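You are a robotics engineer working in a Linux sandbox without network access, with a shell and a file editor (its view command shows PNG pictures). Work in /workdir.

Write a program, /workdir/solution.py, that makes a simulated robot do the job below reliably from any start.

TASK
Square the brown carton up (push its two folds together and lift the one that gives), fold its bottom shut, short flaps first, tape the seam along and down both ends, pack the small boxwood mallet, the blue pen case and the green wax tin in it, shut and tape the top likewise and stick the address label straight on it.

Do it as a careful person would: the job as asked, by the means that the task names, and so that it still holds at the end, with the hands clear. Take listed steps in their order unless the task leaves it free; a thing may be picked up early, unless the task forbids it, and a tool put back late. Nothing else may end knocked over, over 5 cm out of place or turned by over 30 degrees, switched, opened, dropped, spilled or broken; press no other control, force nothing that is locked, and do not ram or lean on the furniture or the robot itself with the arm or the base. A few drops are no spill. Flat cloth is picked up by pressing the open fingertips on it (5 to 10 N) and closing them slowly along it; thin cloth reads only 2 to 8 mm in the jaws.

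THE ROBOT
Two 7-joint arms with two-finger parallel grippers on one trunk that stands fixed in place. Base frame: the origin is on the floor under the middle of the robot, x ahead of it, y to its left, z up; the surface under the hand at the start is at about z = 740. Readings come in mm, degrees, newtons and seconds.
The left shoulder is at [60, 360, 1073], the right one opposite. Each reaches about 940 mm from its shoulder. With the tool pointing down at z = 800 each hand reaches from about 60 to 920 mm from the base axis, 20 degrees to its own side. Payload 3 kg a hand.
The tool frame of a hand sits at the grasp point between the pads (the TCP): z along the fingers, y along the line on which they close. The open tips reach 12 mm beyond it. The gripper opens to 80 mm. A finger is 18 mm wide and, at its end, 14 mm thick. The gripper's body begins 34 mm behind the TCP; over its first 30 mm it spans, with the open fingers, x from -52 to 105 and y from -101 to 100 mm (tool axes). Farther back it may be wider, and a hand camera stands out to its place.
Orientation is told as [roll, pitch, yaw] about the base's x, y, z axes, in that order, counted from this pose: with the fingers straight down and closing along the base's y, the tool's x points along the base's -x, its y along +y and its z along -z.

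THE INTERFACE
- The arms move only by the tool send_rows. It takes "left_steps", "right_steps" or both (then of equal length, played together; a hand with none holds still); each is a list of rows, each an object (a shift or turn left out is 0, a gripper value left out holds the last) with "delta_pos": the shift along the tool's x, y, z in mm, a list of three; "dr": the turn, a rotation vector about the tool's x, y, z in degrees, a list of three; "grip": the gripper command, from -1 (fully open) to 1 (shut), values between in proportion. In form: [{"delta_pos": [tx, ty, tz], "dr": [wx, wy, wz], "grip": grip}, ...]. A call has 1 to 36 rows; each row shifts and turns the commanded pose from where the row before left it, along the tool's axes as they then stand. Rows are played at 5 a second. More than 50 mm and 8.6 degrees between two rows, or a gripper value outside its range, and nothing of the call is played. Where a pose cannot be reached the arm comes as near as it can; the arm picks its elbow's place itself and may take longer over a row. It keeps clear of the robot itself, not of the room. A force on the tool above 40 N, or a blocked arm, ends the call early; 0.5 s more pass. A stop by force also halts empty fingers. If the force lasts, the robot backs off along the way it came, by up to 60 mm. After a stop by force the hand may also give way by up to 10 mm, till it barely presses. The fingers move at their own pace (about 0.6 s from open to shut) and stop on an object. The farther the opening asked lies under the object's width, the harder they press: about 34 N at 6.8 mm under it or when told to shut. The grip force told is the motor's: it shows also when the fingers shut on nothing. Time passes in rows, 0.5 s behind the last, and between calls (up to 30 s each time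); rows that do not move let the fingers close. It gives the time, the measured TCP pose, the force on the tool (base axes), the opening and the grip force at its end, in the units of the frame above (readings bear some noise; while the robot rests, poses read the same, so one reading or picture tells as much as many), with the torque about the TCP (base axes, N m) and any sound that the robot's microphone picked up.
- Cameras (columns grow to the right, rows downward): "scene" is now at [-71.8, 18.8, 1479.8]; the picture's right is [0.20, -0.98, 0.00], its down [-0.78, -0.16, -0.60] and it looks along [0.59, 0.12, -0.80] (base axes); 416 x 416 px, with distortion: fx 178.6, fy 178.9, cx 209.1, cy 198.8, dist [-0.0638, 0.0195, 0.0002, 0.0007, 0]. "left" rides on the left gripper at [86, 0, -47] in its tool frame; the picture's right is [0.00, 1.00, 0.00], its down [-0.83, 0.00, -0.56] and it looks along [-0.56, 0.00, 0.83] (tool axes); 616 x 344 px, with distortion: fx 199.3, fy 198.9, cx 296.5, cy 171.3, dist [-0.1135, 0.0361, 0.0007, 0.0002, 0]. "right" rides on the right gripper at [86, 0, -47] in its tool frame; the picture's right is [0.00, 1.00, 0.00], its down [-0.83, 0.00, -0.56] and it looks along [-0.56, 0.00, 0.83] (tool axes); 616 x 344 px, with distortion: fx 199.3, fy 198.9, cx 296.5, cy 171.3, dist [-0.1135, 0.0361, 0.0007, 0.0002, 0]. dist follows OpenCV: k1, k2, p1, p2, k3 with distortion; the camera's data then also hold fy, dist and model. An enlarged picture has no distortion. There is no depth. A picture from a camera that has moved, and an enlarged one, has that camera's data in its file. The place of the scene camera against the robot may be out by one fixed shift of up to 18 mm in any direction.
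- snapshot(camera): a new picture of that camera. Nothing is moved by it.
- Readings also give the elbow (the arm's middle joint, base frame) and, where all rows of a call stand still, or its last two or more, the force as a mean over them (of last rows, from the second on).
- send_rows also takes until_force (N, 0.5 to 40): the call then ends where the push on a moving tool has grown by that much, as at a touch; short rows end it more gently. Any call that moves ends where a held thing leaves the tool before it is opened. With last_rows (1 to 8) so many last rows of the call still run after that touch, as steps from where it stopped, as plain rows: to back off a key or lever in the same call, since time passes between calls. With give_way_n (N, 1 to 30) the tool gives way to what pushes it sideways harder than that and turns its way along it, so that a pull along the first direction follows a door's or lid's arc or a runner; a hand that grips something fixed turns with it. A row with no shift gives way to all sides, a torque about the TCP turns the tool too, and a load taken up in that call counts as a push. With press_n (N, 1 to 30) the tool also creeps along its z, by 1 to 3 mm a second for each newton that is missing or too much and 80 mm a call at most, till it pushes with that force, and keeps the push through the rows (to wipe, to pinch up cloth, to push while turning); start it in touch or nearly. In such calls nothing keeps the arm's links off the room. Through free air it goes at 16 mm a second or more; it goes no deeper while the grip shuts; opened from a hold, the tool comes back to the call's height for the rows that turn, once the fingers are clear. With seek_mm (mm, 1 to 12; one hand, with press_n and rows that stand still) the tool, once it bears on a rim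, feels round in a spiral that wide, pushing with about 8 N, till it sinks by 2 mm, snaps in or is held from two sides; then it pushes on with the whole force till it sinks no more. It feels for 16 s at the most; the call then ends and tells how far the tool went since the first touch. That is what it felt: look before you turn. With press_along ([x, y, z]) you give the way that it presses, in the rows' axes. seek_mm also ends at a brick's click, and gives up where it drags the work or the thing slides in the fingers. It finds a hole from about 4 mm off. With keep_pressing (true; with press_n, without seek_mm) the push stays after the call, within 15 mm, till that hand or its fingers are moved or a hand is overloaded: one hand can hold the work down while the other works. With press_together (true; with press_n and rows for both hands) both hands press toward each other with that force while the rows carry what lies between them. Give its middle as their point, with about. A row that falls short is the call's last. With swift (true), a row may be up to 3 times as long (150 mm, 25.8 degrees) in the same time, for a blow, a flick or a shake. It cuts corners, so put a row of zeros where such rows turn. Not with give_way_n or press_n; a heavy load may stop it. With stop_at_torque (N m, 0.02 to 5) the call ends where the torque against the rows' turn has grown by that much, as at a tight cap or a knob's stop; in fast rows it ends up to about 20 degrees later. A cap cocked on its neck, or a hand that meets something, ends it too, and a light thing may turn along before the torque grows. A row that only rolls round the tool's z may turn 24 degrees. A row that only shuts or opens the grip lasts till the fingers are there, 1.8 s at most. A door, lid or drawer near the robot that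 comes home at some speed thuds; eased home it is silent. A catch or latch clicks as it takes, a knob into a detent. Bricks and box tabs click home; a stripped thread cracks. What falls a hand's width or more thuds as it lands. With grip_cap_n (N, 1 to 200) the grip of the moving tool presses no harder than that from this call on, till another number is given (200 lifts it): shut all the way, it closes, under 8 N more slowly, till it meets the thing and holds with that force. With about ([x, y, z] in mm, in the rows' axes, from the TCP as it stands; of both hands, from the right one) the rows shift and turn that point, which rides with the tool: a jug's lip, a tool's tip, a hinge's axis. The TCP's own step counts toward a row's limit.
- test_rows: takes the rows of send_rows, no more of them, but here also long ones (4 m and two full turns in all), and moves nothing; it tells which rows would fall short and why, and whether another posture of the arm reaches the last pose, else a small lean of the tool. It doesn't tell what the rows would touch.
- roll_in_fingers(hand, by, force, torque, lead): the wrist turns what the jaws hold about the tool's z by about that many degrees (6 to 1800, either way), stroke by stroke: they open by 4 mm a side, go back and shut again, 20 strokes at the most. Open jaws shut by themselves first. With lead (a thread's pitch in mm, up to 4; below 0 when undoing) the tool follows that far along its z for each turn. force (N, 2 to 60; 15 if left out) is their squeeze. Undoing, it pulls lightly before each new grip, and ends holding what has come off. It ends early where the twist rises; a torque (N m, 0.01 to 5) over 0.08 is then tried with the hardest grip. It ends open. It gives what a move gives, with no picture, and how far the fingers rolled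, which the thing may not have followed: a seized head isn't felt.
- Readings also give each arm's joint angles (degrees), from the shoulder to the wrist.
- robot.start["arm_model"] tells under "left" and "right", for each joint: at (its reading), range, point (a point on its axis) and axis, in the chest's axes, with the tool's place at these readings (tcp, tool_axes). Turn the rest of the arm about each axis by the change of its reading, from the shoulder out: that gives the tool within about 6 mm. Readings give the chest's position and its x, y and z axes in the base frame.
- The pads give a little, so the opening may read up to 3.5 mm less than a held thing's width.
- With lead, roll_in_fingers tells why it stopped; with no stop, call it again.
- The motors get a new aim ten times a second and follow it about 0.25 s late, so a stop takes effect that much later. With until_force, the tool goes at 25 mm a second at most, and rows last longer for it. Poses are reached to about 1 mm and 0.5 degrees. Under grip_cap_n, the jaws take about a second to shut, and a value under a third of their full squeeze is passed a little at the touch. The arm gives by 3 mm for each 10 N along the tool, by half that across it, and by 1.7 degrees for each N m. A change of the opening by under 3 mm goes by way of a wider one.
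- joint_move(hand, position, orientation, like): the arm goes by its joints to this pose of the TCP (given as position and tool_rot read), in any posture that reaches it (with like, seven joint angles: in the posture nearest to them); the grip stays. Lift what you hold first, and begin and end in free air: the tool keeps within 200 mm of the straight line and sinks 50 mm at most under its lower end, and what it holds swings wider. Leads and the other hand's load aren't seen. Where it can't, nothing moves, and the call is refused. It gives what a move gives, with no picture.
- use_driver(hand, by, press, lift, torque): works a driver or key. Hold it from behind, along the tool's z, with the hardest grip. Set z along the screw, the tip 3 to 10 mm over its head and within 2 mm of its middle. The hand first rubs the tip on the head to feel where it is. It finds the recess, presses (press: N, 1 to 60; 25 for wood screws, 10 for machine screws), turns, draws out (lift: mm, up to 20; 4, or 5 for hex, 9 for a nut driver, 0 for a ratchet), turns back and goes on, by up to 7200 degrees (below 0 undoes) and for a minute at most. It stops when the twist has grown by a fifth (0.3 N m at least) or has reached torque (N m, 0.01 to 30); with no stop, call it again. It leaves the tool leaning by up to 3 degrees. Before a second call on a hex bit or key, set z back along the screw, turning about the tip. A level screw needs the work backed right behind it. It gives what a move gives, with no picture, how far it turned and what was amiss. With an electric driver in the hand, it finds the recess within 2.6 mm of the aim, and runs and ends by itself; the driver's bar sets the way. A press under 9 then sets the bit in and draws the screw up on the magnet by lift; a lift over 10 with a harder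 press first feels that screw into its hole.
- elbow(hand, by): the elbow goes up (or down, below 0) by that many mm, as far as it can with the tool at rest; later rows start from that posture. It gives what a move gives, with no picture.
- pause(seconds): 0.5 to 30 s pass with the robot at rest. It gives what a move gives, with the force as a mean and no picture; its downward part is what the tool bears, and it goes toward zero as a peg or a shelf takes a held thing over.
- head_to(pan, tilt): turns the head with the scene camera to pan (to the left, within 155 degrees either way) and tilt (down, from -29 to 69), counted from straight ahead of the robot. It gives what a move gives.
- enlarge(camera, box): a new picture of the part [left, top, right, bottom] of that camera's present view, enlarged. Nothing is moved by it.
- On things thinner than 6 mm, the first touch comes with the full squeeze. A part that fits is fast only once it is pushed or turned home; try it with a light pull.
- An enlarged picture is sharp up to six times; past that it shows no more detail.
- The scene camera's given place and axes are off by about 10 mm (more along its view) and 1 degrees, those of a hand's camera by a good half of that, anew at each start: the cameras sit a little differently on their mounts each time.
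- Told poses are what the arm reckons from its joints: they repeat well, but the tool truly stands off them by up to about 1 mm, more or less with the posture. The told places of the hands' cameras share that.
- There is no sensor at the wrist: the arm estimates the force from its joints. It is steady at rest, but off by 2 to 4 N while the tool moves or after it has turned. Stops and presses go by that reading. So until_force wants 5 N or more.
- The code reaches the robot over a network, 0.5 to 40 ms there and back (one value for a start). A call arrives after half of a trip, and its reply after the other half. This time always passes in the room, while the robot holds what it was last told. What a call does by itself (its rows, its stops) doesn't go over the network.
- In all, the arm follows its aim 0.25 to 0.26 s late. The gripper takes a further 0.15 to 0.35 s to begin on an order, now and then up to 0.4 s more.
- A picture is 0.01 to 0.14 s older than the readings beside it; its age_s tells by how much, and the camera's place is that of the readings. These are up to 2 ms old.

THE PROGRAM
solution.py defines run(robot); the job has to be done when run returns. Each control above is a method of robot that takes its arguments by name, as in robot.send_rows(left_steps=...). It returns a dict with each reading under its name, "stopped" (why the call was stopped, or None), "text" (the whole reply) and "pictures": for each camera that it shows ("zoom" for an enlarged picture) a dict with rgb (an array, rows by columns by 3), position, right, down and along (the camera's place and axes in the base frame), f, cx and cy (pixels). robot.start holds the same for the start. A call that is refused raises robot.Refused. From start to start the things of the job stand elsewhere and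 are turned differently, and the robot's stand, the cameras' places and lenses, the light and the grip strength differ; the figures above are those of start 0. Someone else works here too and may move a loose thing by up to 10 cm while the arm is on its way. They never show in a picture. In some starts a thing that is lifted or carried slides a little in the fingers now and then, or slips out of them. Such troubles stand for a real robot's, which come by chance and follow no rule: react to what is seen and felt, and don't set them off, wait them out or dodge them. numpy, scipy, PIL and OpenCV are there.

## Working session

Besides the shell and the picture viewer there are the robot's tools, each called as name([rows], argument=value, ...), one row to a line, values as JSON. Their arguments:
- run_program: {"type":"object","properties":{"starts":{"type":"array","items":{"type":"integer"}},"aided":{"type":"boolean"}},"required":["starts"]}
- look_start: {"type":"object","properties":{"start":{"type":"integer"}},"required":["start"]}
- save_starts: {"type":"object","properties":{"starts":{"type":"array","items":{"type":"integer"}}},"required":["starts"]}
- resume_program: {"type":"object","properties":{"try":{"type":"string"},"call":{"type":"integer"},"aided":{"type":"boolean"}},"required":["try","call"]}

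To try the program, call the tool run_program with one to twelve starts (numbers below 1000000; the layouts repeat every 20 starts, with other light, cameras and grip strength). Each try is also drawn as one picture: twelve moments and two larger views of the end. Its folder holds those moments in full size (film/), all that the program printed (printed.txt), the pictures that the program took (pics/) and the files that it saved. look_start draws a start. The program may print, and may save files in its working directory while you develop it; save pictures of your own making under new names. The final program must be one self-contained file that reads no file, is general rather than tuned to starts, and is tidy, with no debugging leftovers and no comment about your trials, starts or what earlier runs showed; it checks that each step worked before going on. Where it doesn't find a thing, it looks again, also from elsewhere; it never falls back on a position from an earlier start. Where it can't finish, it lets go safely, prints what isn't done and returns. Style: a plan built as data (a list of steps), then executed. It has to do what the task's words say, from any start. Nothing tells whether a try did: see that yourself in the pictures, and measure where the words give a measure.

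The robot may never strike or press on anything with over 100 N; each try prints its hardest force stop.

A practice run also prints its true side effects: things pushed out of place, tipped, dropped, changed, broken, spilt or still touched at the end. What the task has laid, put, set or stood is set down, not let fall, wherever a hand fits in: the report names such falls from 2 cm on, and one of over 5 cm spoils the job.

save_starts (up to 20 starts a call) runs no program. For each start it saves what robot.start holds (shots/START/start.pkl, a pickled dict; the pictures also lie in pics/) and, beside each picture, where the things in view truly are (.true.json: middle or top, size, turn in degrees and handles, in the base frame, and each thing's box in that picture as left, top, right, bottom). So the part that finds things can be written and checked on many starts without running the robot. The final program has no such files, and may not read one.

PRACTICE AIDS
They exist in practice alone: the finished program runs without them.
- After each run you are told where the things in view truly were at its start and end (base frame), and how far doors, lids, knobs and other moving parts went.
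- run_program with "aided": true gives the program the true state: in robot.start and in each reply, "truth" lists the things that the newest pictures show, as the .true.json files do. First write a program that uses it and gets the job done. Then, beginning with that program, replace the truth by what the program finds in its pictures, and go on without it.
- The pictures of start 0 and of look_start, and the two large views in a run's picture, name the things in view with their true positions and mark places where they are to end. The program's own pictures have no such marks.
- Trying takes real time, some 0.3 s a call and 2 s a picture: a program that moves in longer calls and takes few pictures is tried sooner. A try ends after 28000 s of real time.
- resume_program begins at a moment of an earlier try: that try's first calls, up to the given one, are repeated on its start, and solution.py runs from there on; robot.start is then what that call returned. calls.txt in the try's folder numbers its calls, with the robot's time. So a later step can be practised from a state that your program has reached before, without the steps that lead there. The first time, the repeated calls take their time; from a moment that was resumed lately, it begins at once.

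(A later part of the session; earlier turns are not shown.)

```bash
cd /workdir && ls && wc -l src/*.py && cat src/a_core.py
```

```text
__pycache__
dev
pics
runs
shots
solution.py
src
start0
view
  337 src/a_core.py
   67 src/b1_room.py
  327 src/b2_see.py
  349 src/c1_skills.py
  127 src/c2_square.py
  138 src/d_pack.py
   80 src/e_label.py
  156 src/f_room.py
  415 src/g_job.py
 1996 total
"""Squares a flat carton up, tapes its bottom, packs it, tapes its top and labels it.

Lengths are in mm, angles in degrees, forces in N. Heights in a Place count from the table.
"""
from collections import namedtuple
from contextlib import suppress
from functools import cache
from itertools import permutations, product

import cv2
import numpy as np
from scipy import ndimage, optimize, signal
from scipy.spatial.transform import Rotation

# ---------------------------------------------------------------- geometry

X, Y, Z = np.eye(3)
TABLE = 740.0
HANDS = ("left", "right")
SIDE = {"left": 1, "right": -1}
ELBOW_ROOM = 385.0   # a wall runs along the robot's left side
REACH = 340, 780     # from a shoulder to its wrist
TWISTS, ROLLS = (0, 20, -20, 40, -40, 60, -60), (0, -130, 130)   # of the upper arm and of the forearm
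FINGERS_DOWN = np.diag([-1.0, 1.0, -1.0])


class Failed(Exception):
    """A step did not work."""


def vec(*values):
    return np.array(values, float)


def unit(v):
    return np.asarray(v, float) / np.linalg.norm(v)


def sin(angle):
    return np.sin(np.radians(angle))


def cos(angle):
    return np.cos(np.radians(angle))


def heading(v):
    return np.degrees(np.arctan2(v[1], v[0]))


def wrap(angle, period=360):
    return (angle + period / 2) % period - period / 2


def rot(axis, angle):
    return Rotation.from_rotvec(unit(axis) * np.radians(angle)).as_matrix()


def turn_between(a, b):
    """The rotation vector that takes axes a to axes b, in a's own axes."""
    return Rotation.from_matrix(a.T @ b).as_rotvec(degrees=True)


def tool_axes(camera_side, lean=0.0):
    """Fingers down, hand camera toward camera_side, the wrist leaning that way by lean."""
    upright = np.column_stack([camera_side, np.cross(camera_side, Z), -Z])
    return rot(np.cross(Z, camera_side), lean) @ upright


class Pose(namedtuple("Pose", "p R gap", defaults=(None,))):
    """Place and axes of a tool, with the opening of its fingers (None: as it is)."""

    def plus(self, shift):
        return self._replace(p=self.p + shift)

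    def with_gap(self, gap):
        return self._replace(gap=gap)

    def toward(self, other, share):
        turn = Rotation.from_rotvec(share * turn_between(self.R, other.R), degrees=True)
        return Pose(self.p + share * (other.p - self.p), self.R @ turn.as_matrix(), other.gap)


class Place:
    """A level frame on the table. Calling it takes a Pose in it to the base frame."""

    def __init__(self, x, y, yaw=0.0):
        self.x, self.y, self.yaw = float(x), float(y), float(yaw)
        self.p, self.R = vec(x, y, TABLE), rot(Z, yaw)

    def __call__(self, pose):
        return Pose(self.at(pose.p), self.R @ pose.R, pose.gap)

    def at(self, points):
        return self.p + np.asarray(points, float) @ self.R.T

    def moved(self, x=0.0, y=0.0, yaw=0.0):
        return Place(*self.at((x, y, 0))[:2], self.yaw + yaw)

    def inside(self, pose):
        return Pose((pose.p - self.p) @ self.R, self.R.T @ pose.R, pose.gap)

    def toward(self, other, share):
        return Place(*(self.p + share * (other.p - self.p))[:2], self.yaw + share * wrap(other.yaw - self.yaw))


# ---------------------------------------------------------------- the arms

class ArmModel:
    """Kinematics of one arm, used to ask for postures with the elbow up."""

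    def __init__(self, model, chest, chest_axes):
        self.at, self.range = np.array(model["at"]), np.array(model["range"])
        self.points = chest + np.array(model["point"]) @ chest_axes
        self.axes = np.array(model["axis"]) @ chest_axes
        self.tcp = chest + np.array(model["tcp"]) @ chest_axes
        self.tool = (np.array(model["tool_axes"]) @ chest_axes).T

    def forward(self, joints):
        """The tool's pose, the Jacobian (metres and radians) and the elbow at these joint angles."""
        R, t, lines = np.eye(3), np.zeros(3), []
        for point, axis, angle in zip(self.points, self.axes, joints - self.at):
            lines.append((R @ point + t, R @ axis))
            turn = rot(axis, angle)
            R, t = R @ turn, t + R @ (point - turn @ point)
        tcp = R @ self.tcp + t
        jacobian = np.array([np.r_[np.cross(a, tcp - p) / 1000, a] for p, a in lines]).T
        return Pose(tcp, R @ self.tool), jacobian, lines[3][0]

    def nearer(self, joints, goal, keep_twist=False):
        """One step of the joints toward goal, the least that will do, as the arm takes it."""
        now, jacobian, _ = self.forward(joints)
        if keep_twist:
            jacobian[:, 2] = 0
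        error = np.r_[(goal.p - now.p) / 1000, np.radians(now.R @ turn_between(now.R, goal.R))]
        return joints + np.degrees(jacobian.T @ np.linalg.solve(jacobian @ jacobian.T + 1e-4 * np.eye(6), error))

    def posture(self, goal, twist=0, roll=0):
        """Joint angles for goal with that twist of the upper arm (0: elbow up) and about that roll of the forearm."""
        joints = vec(-heading(goal.p - self.points[0]) - twist, 10, twist, 130, roll, 55, -45)
        begin = self.forward(joints)[0]
        for share in np.minimum(np.arange(1, 17) / 12, 1):
            joints = self.nearer(joints, begin.toward(goal, share), keep_twist=True)
        middle = self.range.mean(axis=1)
        return middle + wrap(joints - middle)

    def margins(self, joints, way):
        """How far the arm, led from joints through way, is at each pose from its limits, straight joints and the wall."""
        margins = []
        for pose in way:
            joints = self.nearer(self.nearer(joints, pose), pose)
            reached, _, elbow = self.forward(joints)
            limits = [*(joints - self.range[:, 0]), *(self.range[:, 1] - joints), abs(joints[5]), joints[3] - 35,
                      ELBOW_ROOM - elbow[1]]
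            margins.append(min(limits) - np.linalg.norm(reached.p - pose.p))
        return np.array(margins)

    def best_posture(self, way, twists=TWISTS, rolls=(0,)):
        """The least margin and the joint angles of the best posture to begin way in; earlier twists are preferred."""
        rated = []
        for rank, twist in enumerate(twists):
            for roll in rolls:
                joints = self.posture(way[0], twist, roll)
                margins = self.margins(joints, way)
                if margins.min() > 12:
                    return margins.min(), joints
                rated.append((np.cumprod(margins > 0).sum(), margins.min() - rank, margins.min(), joints))
        return max(rated, key=lambda entry: entry[:2])[2:]

    def with_wrist(self, joints, angle):
        """The joint angles with the last one at angle, or as near as keeps it well off its stop."""
        return np.r_[joints[:6], np.clip(angle, *(self.range[6] + (22, -22)))]

    def wrist(self, pose):
        """The way from the shoulder to the wrist."""
        return pose.p - 207 * pose.R[:, 2] - self.points[1]

    def span(self, pose):
        return np.linalg.norm(self.wrist(pose)[:2])

    def within_reach(self, pose, nearest=REACH[0]):
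        """The pose, shifted from or to the shoulder if the elbow cannot fold or stretch that far."""
        x, y, z = self.wrist(pose)
        least, most = np.sqrt(np.maximum(np.square([nearest, REACH[1]]) - z ** 2, 0))
        return pose.plus((np.clip(np.hypot(x, y), least, most) - np.hypot(x, y)) * unit((x, y, 0)))


class Arms:
    """Moves the hands through poses of the base frame and keeps the last readings."""

    def __init__(self, robot):
        self.robot, self.now, self.heard, self.holding = robot, robot.start, [], set()
        self.aim = {hand: self.pose(hand) for hand in HANDS}
        chest = np.array(self.now["chest position"]), np.array(self.now["chest axes"])
        self.model = {hand: ArmModel(robot.start["arm_model"][hand], *chest) for hand in HANDS}

    def pose(self, hand):
        turn = Rotation.from_euler("xyz", self.now[hand + "_tool_rot"], degrees=True)
        return Pose(vec(*self.now[hand + "_position"]), turn.as_matrix() @ FINGERS_DOWN)

    def force(self, hand):
        return vec(*self.now[hand + "_wrist_force"])

    def torque(self, hand):
        return vec(*self.now[hand + "_wrist_torque"])

    def gap(self, hand):
        return self.now[hand + "_finger_gap"]

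    def joints(self, hand):
        return vec(*self.now[hand + "_joint angles"])

    def call(self, name, **arguments):
        reply = getattr(self.robot, name)(**arguments)
        if "left_position" in reply:
            self.now = reply
        for line in reply["text"].splitlines():
            if line.startswith("heard:"):
                self.heard += [sound.strip() for sound in line[6:].split(",")]
        return reply

    def picture(self, camera):
        return self.call("snapshot", camera=camera)["pictures"][camera]

    def wait(self, seconds):
        self.call("pause", seconds=seconds)

    def try_move(self, left=None, right=None, step=40.0, turn=8.0, dwell=0, **options):
        """Takes each hand through its pose or list of poses. Returns why it stopped early, or None."""
        ways = {hand: [self.aim[hand]] + ([way] if isinstance(way, Pose) else list(way))
                for hand, way in zip(HANDS, (left, right)) if way is not None}
        rows = []
        for i in range(1, len(next(iter(ways.values())))):
            legs = {hand: way[i - 1:i + 1] for hand, way in ways.items()}
            count = 1 + int(max(max(np.linalg.norm(b.p - a.p) / step, np.linalg.norm(turn_between(a.R, b.R)) / turn)
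                                for a, b in legs.values()) - 1e-6)
            rows += [{hand: a.toward(b, k / count) for hand, (a, b) in legs.items()} for k in range(1, count + 1)]
        rows += rows[-1:] * dwell
        while rows:
            count = self._rows_with_elbow_in(rows[:36])
            if count < min(3, len(rows)):
                way = [self.aim["left"]] + [row["left"] for row in rows]
                self.swing("left", way[0], self.model["left"].best_posture(way, rolls=ROLLS)[1])
                count = self._rows_with_elbow_in(rows[:36])
            stopped = self._send(rows[:count], options) if count else "the left elbow has no room"
            if stopped:
                return stopped
            rows = rows[count:]
        return None

    def _rows_with_elbow_in(self, rows):
        """How many rows can be played before the left elbow swings out toward the wall."""
        model, joints = self.model["left"], self.joints("left")
        limit = max(ELBOW_ROOM, model.forward(joints)[2][1] + 1.5)
        for count, row in enumerate(rows if "left" in rows[0] else ()):
            joints = model.nearer(model.nearer(joints, row["left"]), row["left"])
            if model.forward(joints)[2][1] > limit:
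                return count
        return len(rows)

    def _send(self, rows, options):
        steps = {hand: [] for hand in rows[0]}
        for row in rows:
            for hand, pose in row.items():
                last, self.aim[hand] = self.aim[hand], pose.with_gap(None)
                steps[hand].append({"delta_pos": (last.R.T @ (pose.p - last.p)).tolist(),
                                    "dr": turn_between(last.R, pose.R).tolist()})
                if pose.gap is not None:
                    steps[hand][-1]["grip"] = float(np.clip(1 - pose.gap / 40, -1, 1))
                if pose.gap:
                    self.holding.discard(hand)
        stopped = self.call("send_rows", **{hand + "_steps": s for hand, s in steps.items()}, **options)["stopped"]
        self.holding -= {hand for hand in HANDS if f"({hand} hand): the held thing left" in (stopped or "")}
        for hand in HANDS:
            miss = np.linalg.norm(self.pose(hand).p - self.aim[hand].p)
            short = hand in steps and miss > 8 + 0.5 * np.linalg.norm(self.force(hand))
            if stopped or short:
                self.aim[hand] = self.pose(hand)
            if short and not stopped:
                return f"the {hand} hand fell {miss:.0f} mm short"
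        return stopped

    def move(self, left=None, right=None, **options):
        stopped = self.try_move(left, right, **options)
        if stopped:
            raise Failed(stopped)

    def go(self, hand, way, **options):
        self.move(**{hand: way}, **options)

    def shift(self, hand, by, **options):
        self.go(hand, self.aim[hand].plus(by), **options)

    def grip(self, hand, gap):
        self.go(hand, self.aim[hand].with_gap(gap))

    def grasp(self, hand, *widths):
        self.grip(hand, 0)
        self.holding.add(hand)
        self.check_hold(hand, *widths)

    def check_hold(self, hand, *widths):
        if all(abs(self.gap(hand) - width) > 6 for width in widths):
            self.holding.discard(hand)
            raise Failed(f"the {hand} fingers hold {self.gap(hand):.0f} mm instead of {widths[0]:.0f}")

    def swing(self, hand, goal, like=None):
        """Goes to goal by the joints, through free air. Returns whether the arm could."""
        angles = Rotation.from_matrix(goal.R @ FINGERS_DOWN).as_euler("xyz", degrees=True)
        like = self.model[hand].best_posture([goal])[1] if like is None else like
        try:
            stopped = self.call("joint_move", hand=hand, position=goal.p.tolist(), orientation=angles.tolist(),
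                                like=like.tolist())["stopped"]
        except self.robot.Refused:
            return False
        self.aim[hand] = self.pose(hand)
        if stopped:
            raise Failed(stopped)
        return True

    def turn_wrist(self, hand, goal):
        """Turns the last joint to where goal needs it; its stop rules out some of the short ways round."""
        model, joints = self.model[hand], self.joints(hand)
        needed = model.best_posture([goal])[1]
        turned = model.with_wrist(joints, needed[6])
        if abs(turned[6] - joints[6]) > 45:
            self.swing(hand, Pose(self.aim[hand].p, model.forward(turned)[0].R), turned)
        if abs(turned[6] - needed[6]) > 3:   # rows that run into the stop would throw the elbow out
            self.swing(hand, goal, needed)

    def set_elbow(self, hand, way=(), twists=TWISTS):
        """Changes the arm's posture, if another one is clearly better for going on through way."""
        model, way = self.model[hand], [self.aim[hand], *way]
        margin, joints = model.best_posture(way, twists)
        if (abs(self.joints(hand)[2] - joints[2]) > (25 if twists is TWISTS else 8)
                or model.margins(self.joints(hand), way).min() < min(margin - 1, 8)):
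            self.swing(hand, way[0], joints)
```

```bash
cd /workdir && cat src/e_label.py src/g_job.py
```

```text
# ---------------------------------------------------------------- the label

TOP = RIM_UPRIGHT + CARD / 2
LABEL_LENGTH = 114.0
STUCK_LABEL = Look("white", 180, (0, 0, TOP), [cuboid((-57, 57), (-38, 38), (TOP,))])
LABEL_END, LABEL_SIDE = 57.0, 43.5   # where its far end is laid in the carton's Place: on the left flap
LABEL_GRASPS = (1, -30), (-1, -30), (1, -43), (-1, -43)   # the camera's side and the wrist's lean


def pinching_label(x, y, z, grasp, pitch=35, gap=None):
    """One finger over the label and one under it."""
    side, lean = grasp
    return Pose(vec(x, y, z), rot(Y, pitch - 90) @ tool_axes(side * Y, side * lean), gap)


def way_to_label(feeder, grasp):
    return [feeder(pinching_label(x, 0, z, grasp, gap=36)) for x, z in ((-80, 220), (-80, 130), (-80, 84), (-52, 84))]


@cache
def hand_at_label(feeder, grasp):
    return hands_at(*way_to_label(feeder, grasp)[1:])


def room_at_label(feeder, grasp, box):
    return min(clearance(hand_at_label(feeder, grasp), {"taped carton": box}), 10)


def take_label(arms, feeder, box):
    """Peels the label off by its free end; returns the grasp."""
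    def way(grasp):
        picking = way_to_label(feeder, grasp)
        laying = box(pinching_label(LABEL_END - 76, LABEL_SIDE, TOP + 130, grasp))
        return picking + [picking[0].toward(laying, share) for share in sweep(0, 1, 0.1)] + [laying.plus(-100 * Z)]

    rated = {grasp: arms.model["left"].best_posture(way(grasp), rolls=ROLLS) for grasp in LABEL_GRASPS}
    grasp = max(rated, key=lambda key: min(rated[key][0], 12) + room_at_label(feeder, key, box))
    above, over, before, pinch = way_to_label(feeder, grasp)
    if not arms.swing("left", above, rated[grasp][1]):
        raise Failed("the left hand cannot come at the label")
    arms.go("left", [above, over], step=25)
    feeder.confirm()
    arms.go("left", before, step=20)
    arms.go("left", [pinch] + [pinch.with_gap(gap) for gap in (24, 12, 0)], step=6, dwell=3)
    arms.holding.add("left")
    arms.go("left", [feeder(pinching_label(x, 0, z, grasp)) for x, z in ((-57, 97), (-57, 120), (-60, 160))], step=6)
    arms.go("left", above.plus(20 * Z).with_gap(0), step=20)
    return grasp


def on_label(box, x, z, gap=24, lean=26):
    R = tool_axes(X, lean)
    return box(Pose(vec(LABEL_END + x, LABEL_SIDE, TOP + z) - R @ vec(9, 0, 12), R, gap))


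def lay_label(arms, box, grasp):
    """Lays the label from its far end, has the right hand press that end and draws the fingers off."""
    def at(x, z, pitch, gap=None):
        return box(pinching_label(LABEL_END + x, LABEL_SIDE, TOP + z, grasp, pitch, gap))

    arms.go("left", [at(-79, 135, 35), at(-79, 92, 35)], step=25, turn=5, dwell=3)
    box.confirm()
    arms.go("left", [at(-80, 77, 35), at(-90, 60, 42), at(-98, 43, 52)], step=4)
    hover(arms, 260, right=on_label(box, 30, 40))
    arms.go("right", [on_label(box, 30, 40), on_label(box, -8, 8)])
    arms.go("right", on_label(box, -8, -4), step=4, dwell=3)
    arms.go("left", at(-98, 43, 52, 14), dwell=3)
    arms.go("left", at(-122, 45, 52), step=3)
    arms.go("left", [at(-140, 62, 52), at(-140, 75, 52).plus(60 * Y)])
    arms.go("right", on_label(box, -8, 8), step=6)
    arms.go("right", [on_label(box, 10, 40), on_label(box, 10, 70).plus(-160 * Y)])


def press_label(arms, box):
    hover(arms, TOP + 60, right=on_label(box, -6, 8, 8, 10))
    for gap, places in ((8, sweep(-6, -108, 13)), (44, sweep(-108, -6, 13))):
        arms.go("right", on_label(box, places[0], 8, gap, 10), dwell=2)
        arms.go("right", [on_label(box, x, z, gap, 10) for x in places for z in (6, 1, -4, -4, -4, 6)])


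# ---------------------------------------------------------------- the job

def carton_look(rim, long_angle, short_angle):
    """The standing carton with its upper flaps folded inward by those angles."""
    def flap(out, half, across, height, angle):
        return np.array([half * out + height * Z + way * np.cross(Z, out) + reach * (Z * cos(angle) - out * sin(angle))
                         for way in (-across, across) for reach in (0, FLAP)])

    parts = [cuboid((-124, 124), (-89, 89), (0, rim + 1.5))]
    for side in (1, -1):
        parts += [flap(side * Y, 88, 120, rim, long_angle), flap(side * X, 123, 85, rim - SHORT_DROP, short_angle)]
    return Look("taped card", 180, (0, 0, rim), [part + 2.5 * X for part in parts])   # the near edges are rounded off


def tube_look(angle):
    return Look("taped card", 180, tube_corners(angle).mean(axis=0), [tube_corners(angle)])


# How far the long and the short flaps on top stand folded inward.
OPEN, SPREAD, SHORTS_IN, FOLDED, TAPED = STATES = (0, 0), (-50, 0), (-50, 66), (45, 87), (90, 90)


def share_of(fit):
    return fit[1]


class Table:
    """What is known of the things on the table, and how they are looked for."""

    def __init__(self, arms):
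        self.arms, self.wary = arms, True
        park(arms)
        self.eye = Eye(arms)
        self.eyes = {"scene": self.eye, **{hand: HandEye(arms, hand) for hand in HANDS}}
        calibrate(arms, self.eye)
        park(arms)
        self.view = self.eye.overview()
        self.things = {**survey(self.view, LOOKS, {}), "table": table_corner(self.view)}
        self.eye.ignored = [self.things["table"].at(cuboid((0,), (0, -1200), (-12, -50)))]   # its edge is as brown as card
        self.box = self.state = None

    def sighting(self, place, look, camera="scene"):
        return Sighting(place, look, self.wary and self.eyes[camera])

    def locate(self, name, camera="scene"):
        place, share = self.eye.follow(LOOKS[name], self.things[name]) if name in self.things else (None, 0)
        if share < 0.6:
            place, share = self.search(name)
        if share < 0.83 and name in ITEMS:
            place, share = max((place, share), self.look_from_above(name, place), key=share_of)
        seen(self.arms, name, place, share, self.things.get(name, place))  # DEV
        self.things[name] = place
        return self.sighting(place, LOOKS[name], camera)

    def search(self, name):
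        for view in self.views():
            for place in survey(view, [name], without(self.things, name)).values():
                closer, share = self.eye.follow(LOOKS[name], place)
                return (closer, share) if share > 0.6 and np.linalg.norm(closer.p - place.p) < 30 else (place, 0.6)
        raise Failed(f"the {name} is nowhere to be seen")

    def look_from_above(self, name, place):
        """Fits a partly hidden item in a view of the left hand's camera."""
        over = Pose(vec(place.x, min(place.y, 375), TABLE + 300), tool_axes(-X), 80)
        hover(self.arms, 300, left=over)
        fit = self.eyes["left"].look().find(LOOKS[name], place)
        log('  above', name, fit[0], diff(fit[0], places(T(self.arms)).get(name, place)), '%.2f' % fit[1])  # DEV
        park(self.arms, ["left"])
        return fit

    def views(self):
        park(self.arms)
        yield self.eye.overview()
        for x, y in ((480, 300), (680, 250)):
            hover(self.arms, 350, **{hand: Pose(vec(x, SIDE[hand] * y, TABLE + 350), tool_axes(-X, 10), 80) for hand in HANDS})
            views = [self.eyes[hand].look() for hand in HANDS]
            park(self.arms)
            yield from views

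    def moved_things(self):
        """Looks over the table and returns the names of the things that show elsewhere than before."""
        view, moved = self.eye.overview(), []
        for name, old in without(self.things, "table", "leaflet", "flat carton").items():
            place, share = view.fit(LOOKS[name], old)
            if share < 0.6:
                place = survey(view, [name], without(self.things, name)).get(name, old)
            if np.linalg.norm(place.p - old.p) > 12:
                place, share = self.eye.follow(LOOKS[name], place)
                log('  review', name, place, diff(place, old), '%.2f' % share)  # DEV
                if share > 0.7 and np.linalg.norm(place.p - old.p) > 12:
                    self.things[name] = place
                    moved.append(name)
        return moved

    def find_stray_gun(self):
        """The Place of the gun's roll, which shows as blue amid tape, and the gun on either side if it is made out."""
        for view in self.views():
            hubs = np.prod([cv2.GaussianBlur(view.mask(colour), (0, 0), view.f[0] / 45) for colour in ("blue", "blue", "tape")], axis=0)
            roll = view.point(vec(*np.unravel_index(hubs.argmax(), hubs.shape)[::-1]), 55)
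            log('  roll', I(roll), '%.4f' % hubs.max())  # DEV
            if hubs.max() > 0.0005:
                view = self.eye.look(roll, 200)
                fits = [(*view.fit(look, guess), look) for look in (LOOKS["gun"], OVERTURNED_GUN) for place in view.candidates(look)[:2]
                        for guess in (place, place.moved(2 * look.middle[0], 2 * look.middle[1], 180))]
                log('  stray', *[f'{p} {s:.2f} {l is OVERTURNED_GUN}' for p, s, l in fits])  # DEV
                gun, share, look = max(fits, key=share_of, default=(None, 0, None))
                return (Place(*gun.at(36 * X)[:2]), self.sighting(gun, look, "right")) if share > 0.68 else (Place(*roll[:2]), None)
        raise Failed("the gun is nowhere to be seen")

    def fit_carton(self, looks, guess):
        """Fits each of the looks, a dict, near guess; looks farther round if none fits there."""
        def near(place):
            self.view = self.eye.look(place.at(np.vstack([part for look in looks.values() for part in look.parts])), 50)
            return {key: self.view.find(look, place) for key, look in looks.items()}

        fits = near(guess)
        place, share = max(fits.values(), key=share_of)
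        if share < 0.6 or apart(place, guess) > 35:
            view = self.eye.look(guess.at(STANDING + 150 * Z), 220)
            fits = near(max((view.find(look, guess.moved(yaw=yaw)) for look in looks.values() for yaw in range(-40, 41, 20)),
                            key=share_of)[0])
        return fits

    def find_tube(self, guess):
        """The lying carton, the angle of its short walls and the share of its outline that is seen."""
        fits = self.fit_carton({angle: tube_look(angle) for angle in (15, 40, 65, 90)}, guess)
        (x, y, yaw, angle), share = max((self.view.fit_outline("taped card", lambda v: [Place(*v[:3]).at(tube_corners(v[3]))],
                                                               (place.x, place.y, place.yaw, angle))
                                         for angle, (place, _) in fits.items()), key=share_of)
        log('  tube', Place(x, y, yaw), round(angle), round(share, 2))  # DEV
        return self.sighting(Place(x, y, yaw), tube_look(angle)), angle, share

    def find_box(self, rim, *states):
        """Finds the standing carton; its upper flaps have to be in one of the states."""
        fits = self.fit_carton({state: carton_look(rim, *state) for state in STATES}, self.box)
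        self.state = max(states, key=lambda state: share_of(fits[state]))
        box, share = fits[self.state]
        log('  states', *['%.2f' % f[1] for f in fits.values()], self.state, '%.2f' % (share - max(f[1] for f in fits.values())))  # DEV
        seen(self.arms, 'box', box, share, self.box)  # DEV
        if share < max(0.45, self.wary * max(map(share_of, fits.values())) - 0.12):
            raise Failed("the carton does not look as it should")
        self.box = self.sighting(box, carton_look(rim, *self.state))
        return self.box

    def shows_tape(self, rim):
        """Whether the last view of the carton shows tape all along the seam and down the near end."""
        strips = [lattice((x, x + 50), (-6, 6), (rim + 2,) * 2, 4) for x in (-115, -55, 5, 65)]
        strips.append(lattice((-124, -124), (-6, 6), (rim - 30, rim - 8), 4))
        tints = [[np.median(sample(self.view.hue[..., 0] - self.view.hue[..., 1], self.view.pixels(self.box.at(strip + y * Y))))
                  for y in (0, -55, 55)] for strip in strips]
        log('  tape', np.round([[seam, seam - np.mean(beside)] for seam, *beside in tints], 2).T.tolist())  # DEV
        return all(seam - np.mean(beside) > 0.2 for seam, *beside in tints)

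    def shows_inside(self, name):
        """Whether the left hand's camera sees the item in the open carton."""
        areas = []
        for x in (-40, 40):
            hover(self.arms, 260, left=self.box(Pose(vec(x, -20, 260), tool_axes(Y, -20), 80)))
            view = self.eyes["left"].look()
            points = self.box.at(lattice((-110, 110), (-75, 75), (40, 40), 4))
            areas.append(220 * 150 * sample(view.mask(LOOKS[name].colour), view.pixels(points)).mean())
        park(self.arms, ["left"])
        log('  inside', name, I(areas))  # DEV
        return max(areas) > 400


class Job:
    """The steps of the work. Each begins by looking, so that it can be tried again after trouble."""

    def __init__(self, robot):
        self.arms = Arms(robot)
        self.table = self.spots = self.gun_home = self.last_hold = None

    def look_around(self):
        self.table = Table(self.arms)
        for name in LOOKS:
            self.table.locate(name)
        self.gun_home = self.table.things["gun"]

    def make_room(self):
        self.spots = choose_spots(self.arms, self.table.things)
        log('  spots', *self.spots[:3])  # DEV
        self.make_ready(ITEMS)

    def make_ready(self, names):
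        """Shifts the named items till each is out of the carton's way and can be taken."""
        for _ in range(2 * len(names)):
            places = {name: self.table.locate(name, "left") for name in names}
            shift = first_shift(self.arms, names, self.table.things, self.spots)
            if not shift:
                break
            name, skill, self.last_hold, goal = shift
            log('  shift', name, skill.__name__, places[name], goal)  # DEV
            skill(self.arms, name, places[name], self.last_hold, goal)
            self.table.things[name] = goal
            park(self.arms, ["left"])

    def keep_room(self):
        """Clears away what has come into the carton's way."""
        if "gun" not in self.table.things:
            self.return_gun()
        for name in self.table.moved_things():
            in_the_way = clearance(self.spots.needed, {name: self.table.things[name]}) < 8
            if name in ITEMS and in_the_way:
                self.make_ready([name])
            elif name == "gun" and (in_the_way or apart(self.table.things[name], self.gun_home) > 110):
                self.return_gun()

    def return_gun(self):
        """Brings the gun home from where it has fallen or been put."""
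        things = {**without(self.table.things, "gun"), "shut carton": self.spots.work}
        for _ in range(7):
            roll, gun = self.table.find_stray_gun()
            if gun and gun.look is LOOKS["gun"] and apart(gun, self.gun_home) < 40:
                self.table.things["gun"] = gun
                return
            skill, *arguments = plan_return(self.arms, roll, gun, things, self.gun_home)
            log('  return', skill.__name__, *[a for a in arguments if isinstance(a, Place)])  # DEV
            skill(self.arms, *arguments)
        raise Failed("the gun cannot be brought back")

    def slide_carton(self):
        """Brings the flat carton to where there is room to open it."""
        for _ in range(3):
            flat = self.table.locate("flat carton")
            if apart(flat, self.spots.flat) < 10:
                return flat
            slide_flat(self.arms, flat, best_way(FLAT, flat, self.spots.flat, without(self.table.things, "flat carton")))
            self.table.things["flat carton"] = self.spots.flat
            park(self.arms)
        return self.table.locate("flat carton")

    def square_up(self):
        lying = self.spots.lying
        tube, angle, *_ = (self.slide_carton(), FLAT_ANGLE) if "flat carton" in self.table.things else self.table.find_tube(lying)
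        if angle < SQUARE_ENOUGH:
            angle = open_flat(self.arms, tube, angle, lying)
            self.table.things.pop("flat carton", None)
            overbend(self.arms, lying, angle)
            park(self.arms)
            if self.table.find_tube(lying)[1] < SQUARE_ENOUGH:
                raise Failed("the carton does not stay square")

    def stand_carton_up(self):
        table, work = self.table, self.spots.work
        lying, angle, share = table.find_tube(self.spots.lying)
        if table.box is None or share > share_of(table.fit_carton({OPEN: carton_look(RIM_UPSIDE_DOWN, *OPEN)}, work)[OPEN]):
            table.box = work
            stand_up(self.arms, lying, angle, best_way(STANDING, stood_up(lying), work, table.things))
            park(self.arms)
        table.find_box(RIM_UPSIDE_DOWN, OPEN)
        self.spots = self.spots._replace(needed=self.spots.packing)

    def box_at_work(self, rim, *states):
        """Finds the standing carton, and brings it back if it has been moved."""
        table, work = self.table, self.spots.work
        if apart(table.find_box(rim, *states), work) > 25 and table.wary:
            move_box(self.arms, table.box, rim, table.state in (SPREAD, SHORTS_IN), best_way(STANDING, table.box, work, table.things))
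            table.box = work
            park(self.arms)
            table.find_box(rim, *states)
        return table.box

    def spread(self, rim):
        spread_long_flaps(self.arms, self.table.find_box(rim, OPEN, SPREAD), rim)
        park(self.arms)
        self.table.find_box(rim, SPREAD)

    def fold_shorts(self, rim):
        fold_short_flaps(self.arms, self.box_at_work(rim, SPREAD, SHORTS_IN), rim)
        park(self.arms)
        self.table.find_box(rim, SHORTS_IN)

    def fold_longs(self, rim):
        box = self.box_at_work(rim, SHORTS_IN, FOLDED)
        if self.table.state != FOLDED:
            fold_long_flaps(self.arms, box, rim)
            park(self.arms)
            self.table.find_box(rim, FOLDED)

    def tape(self, rim):
        table, box = self.table, self.box_at_work(rim, FOLDED, TAPED)
        if not table.shows_tape(rim):
            gun = table.locate("gun", "right")
            del table.things["gun"]
            tape_seam(self.arms, box, rim, gun, self.gun_home)
            table.things["gun"] = self.gun_home
            park(self.arms)
            far_look(self.arms, box, rim)  # DEV
            table.find_box(rim, TAPED)
            if not table.shows_tape(rim):
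                raise Failed("the tape does not run along the whole seam and down the end")

    def turn_upright(self):
        box = self.box_at_work(RIM_UPSIDE_DOWN, TAPED)
        if self.table.shows_tape(RIM_UPSIDE_DOWN):
            turn_over(self.arms, box, self.spots.work)
            self.table.box = self.spots.work
            park(self.arms)
        self.table.find_box(RIM_UPRIGHT, OPEN)
        if self.table.shows_tape(RIM_UPSIDE_DOWN):
            raise Failed("the carton is still upside down")

    def bring_to_box(self, state, action):
        """Does action(box) with what the left hand holds; after trouble, draws back and looks again."""
        aside = self.arms.aim["left"].p
        try:
            action(self.table.box)
        except Failed as trouble:
            if "left" not in self.arms.holding:
                raise
            print(f"Looking again, as {trouble}")
            now = self.arms.aim["left"]
            self.arms.go("left", [Pose(vec(x, y, TABLE + 260), now.R) for x, y, _ in (now.p, aside)], step=25)
            action(self.table.find_box(RIM_UPRIGHT, state))
        park(self.arms, ["left"])

    def pack(self, name):
        def hold_with(room):
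            return best_hold(self.arms, name, {**table.things, "open carton": box}, room)

        table, box = self.table, self.box_at_work(RIM_UPRIGHT, SPREAD)
        if name not in table.things and table.shows_inside(name):
            print(f"The {name} slipped out of the fingers into the carton.")
            return
        place = table.locate(name, "left")
        if not hold_with(2):
            self.make_ready([name])
            place = table.locate(name, "left")
        self.last_hold = hold_with(-5)
        if not self.last_hold:
            raise Failed(f"there is no room to take the {name}")
        take(self.arms, name, place, self.last_hold, place)
        del table.things[name]
        self.arms.go("left", way_in(self.arms, self.last_hold.with_gap(0))[::-1], step=25)
        self.bring_to_box(SPREAD, lambda box: lay_in(self.arms, name, box))
        table.shows_inside(name)  # DEV

    def label(self):
        box = self.box_at_work(RIM_UPRIGHT, TAPED)
        if not self.label_place():
            self.last_hold = None
            grasp = take_label(self.arms, self.table.locate("feeder", "left"), box)
            self.bring_to_box(TAPED, lambda box: lay_label(self.arms, box, grasp))
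        press_label(self.arms, self.table.box)
        park(self.arms)
        self.table.find_box(RIM_UPRIGHT, TAPED)
        place = self.label_place()
        if not place or abs(wrap(place.yaw - self.table.box.yaw, 180)) > 6:
            raise Failed("the label does not lie straight on the carton")

    def label_place(self):
        """Where the last view of the carton shows the label on it, or None."""
        wanted = self.table.box.moved(LABEL_END - LABEL_LENGTH / 2, LABEL_SIDE)
        place, share = self.table.view.fit(STUCK_LABEL, wanted)
        log('  label', diff(place, wanted), '%.2f' % share)  # DEV
        return place if share > 0.55 else None

    def let_go(self):
        """After trouble: puts back what the left hand holds, opens both hands and takes them away."""
        arms = self.arms
        with suppress(Failed, arms.robot.Refused):
            if "left" in arms.holding and self.last_hold:
                put_back(arms, self.last_hold)
        with suppress(Failed, arms.robot.Refused):
            arms.try_move(*(arms.aim[hand].with_gap(min(80, arms.gap(hand) + 20)) for hand in HANDS), dwell=3)
            arms.try_move(*(pose.plus(25 * Z - 25 * pose.R[:, 2]) for pose in arms.aim.values()), step=8)
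            park(arms)


PLAN = [
    ("find the things", Job.look_around),
    ("make room", Job.make_room),
    ("square the carton up", Job.square_up),
    ("stand the carton on its top", Job.stand_carton_up),
    ("spread the long bottom flaps", Job.spread, RIM_UPSIDE_DOWN),
    ("fold the short bottom flaps", Job.fold_shorts, RIM_UPSIDE_DOWN),
    ("fold the long bottom flaps", Job.fold_longs, RIM_UPSIDE_DOWN),
    ("tape the bottom", Job.tape, RIM_UPSIDE_DOWN),
    ("turn the carton upright", Job.turn_upright),
    ("spread the long top flaps", Job.spread, RIM_UPRIGHT),
    *((f"pack the {name}", Job.pack, name) for name in ITEMS),
    ("fold the short top flaps", Job.fold_shorts, RIM_UPRIGHT),
    ("fold the long top flaps", Job.fold_longs, RIM_UPRIGHT),
    ("tape the top", Job.tape, RIM_UPRIGHT),
    ("stick the label on", Job.label),
]


def attempt(job, title, step, arguments):
    """Tries a step up to six times; the last time, doubts from the pictures do not stop it."""
    for tries_left in reversed(range(6)):
        try:
            if job.spots:
                job.table.wary = tries_left > 0
            if job.spots and job.table.wary:
                job.keep_room()
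            step(job, *arguments)
            return True
        except (Failed, job.arms.robot.Refused) as trouble:
            failed(job, title, trouble)  # DEV
            print(f"Trouble in '{title}': {trouble}")
            job.let_go()
    return False


def run(robot):
    job = Job(robot)
    for number, (title, step, *arguments) in enumerate(PLAN):
        log('==', title)  # DEV
        if not attempt(job, title, step, arguments):
            print("Not done: " + "; ".join(title for title, *_ in PLAN[number:]))
            return
```

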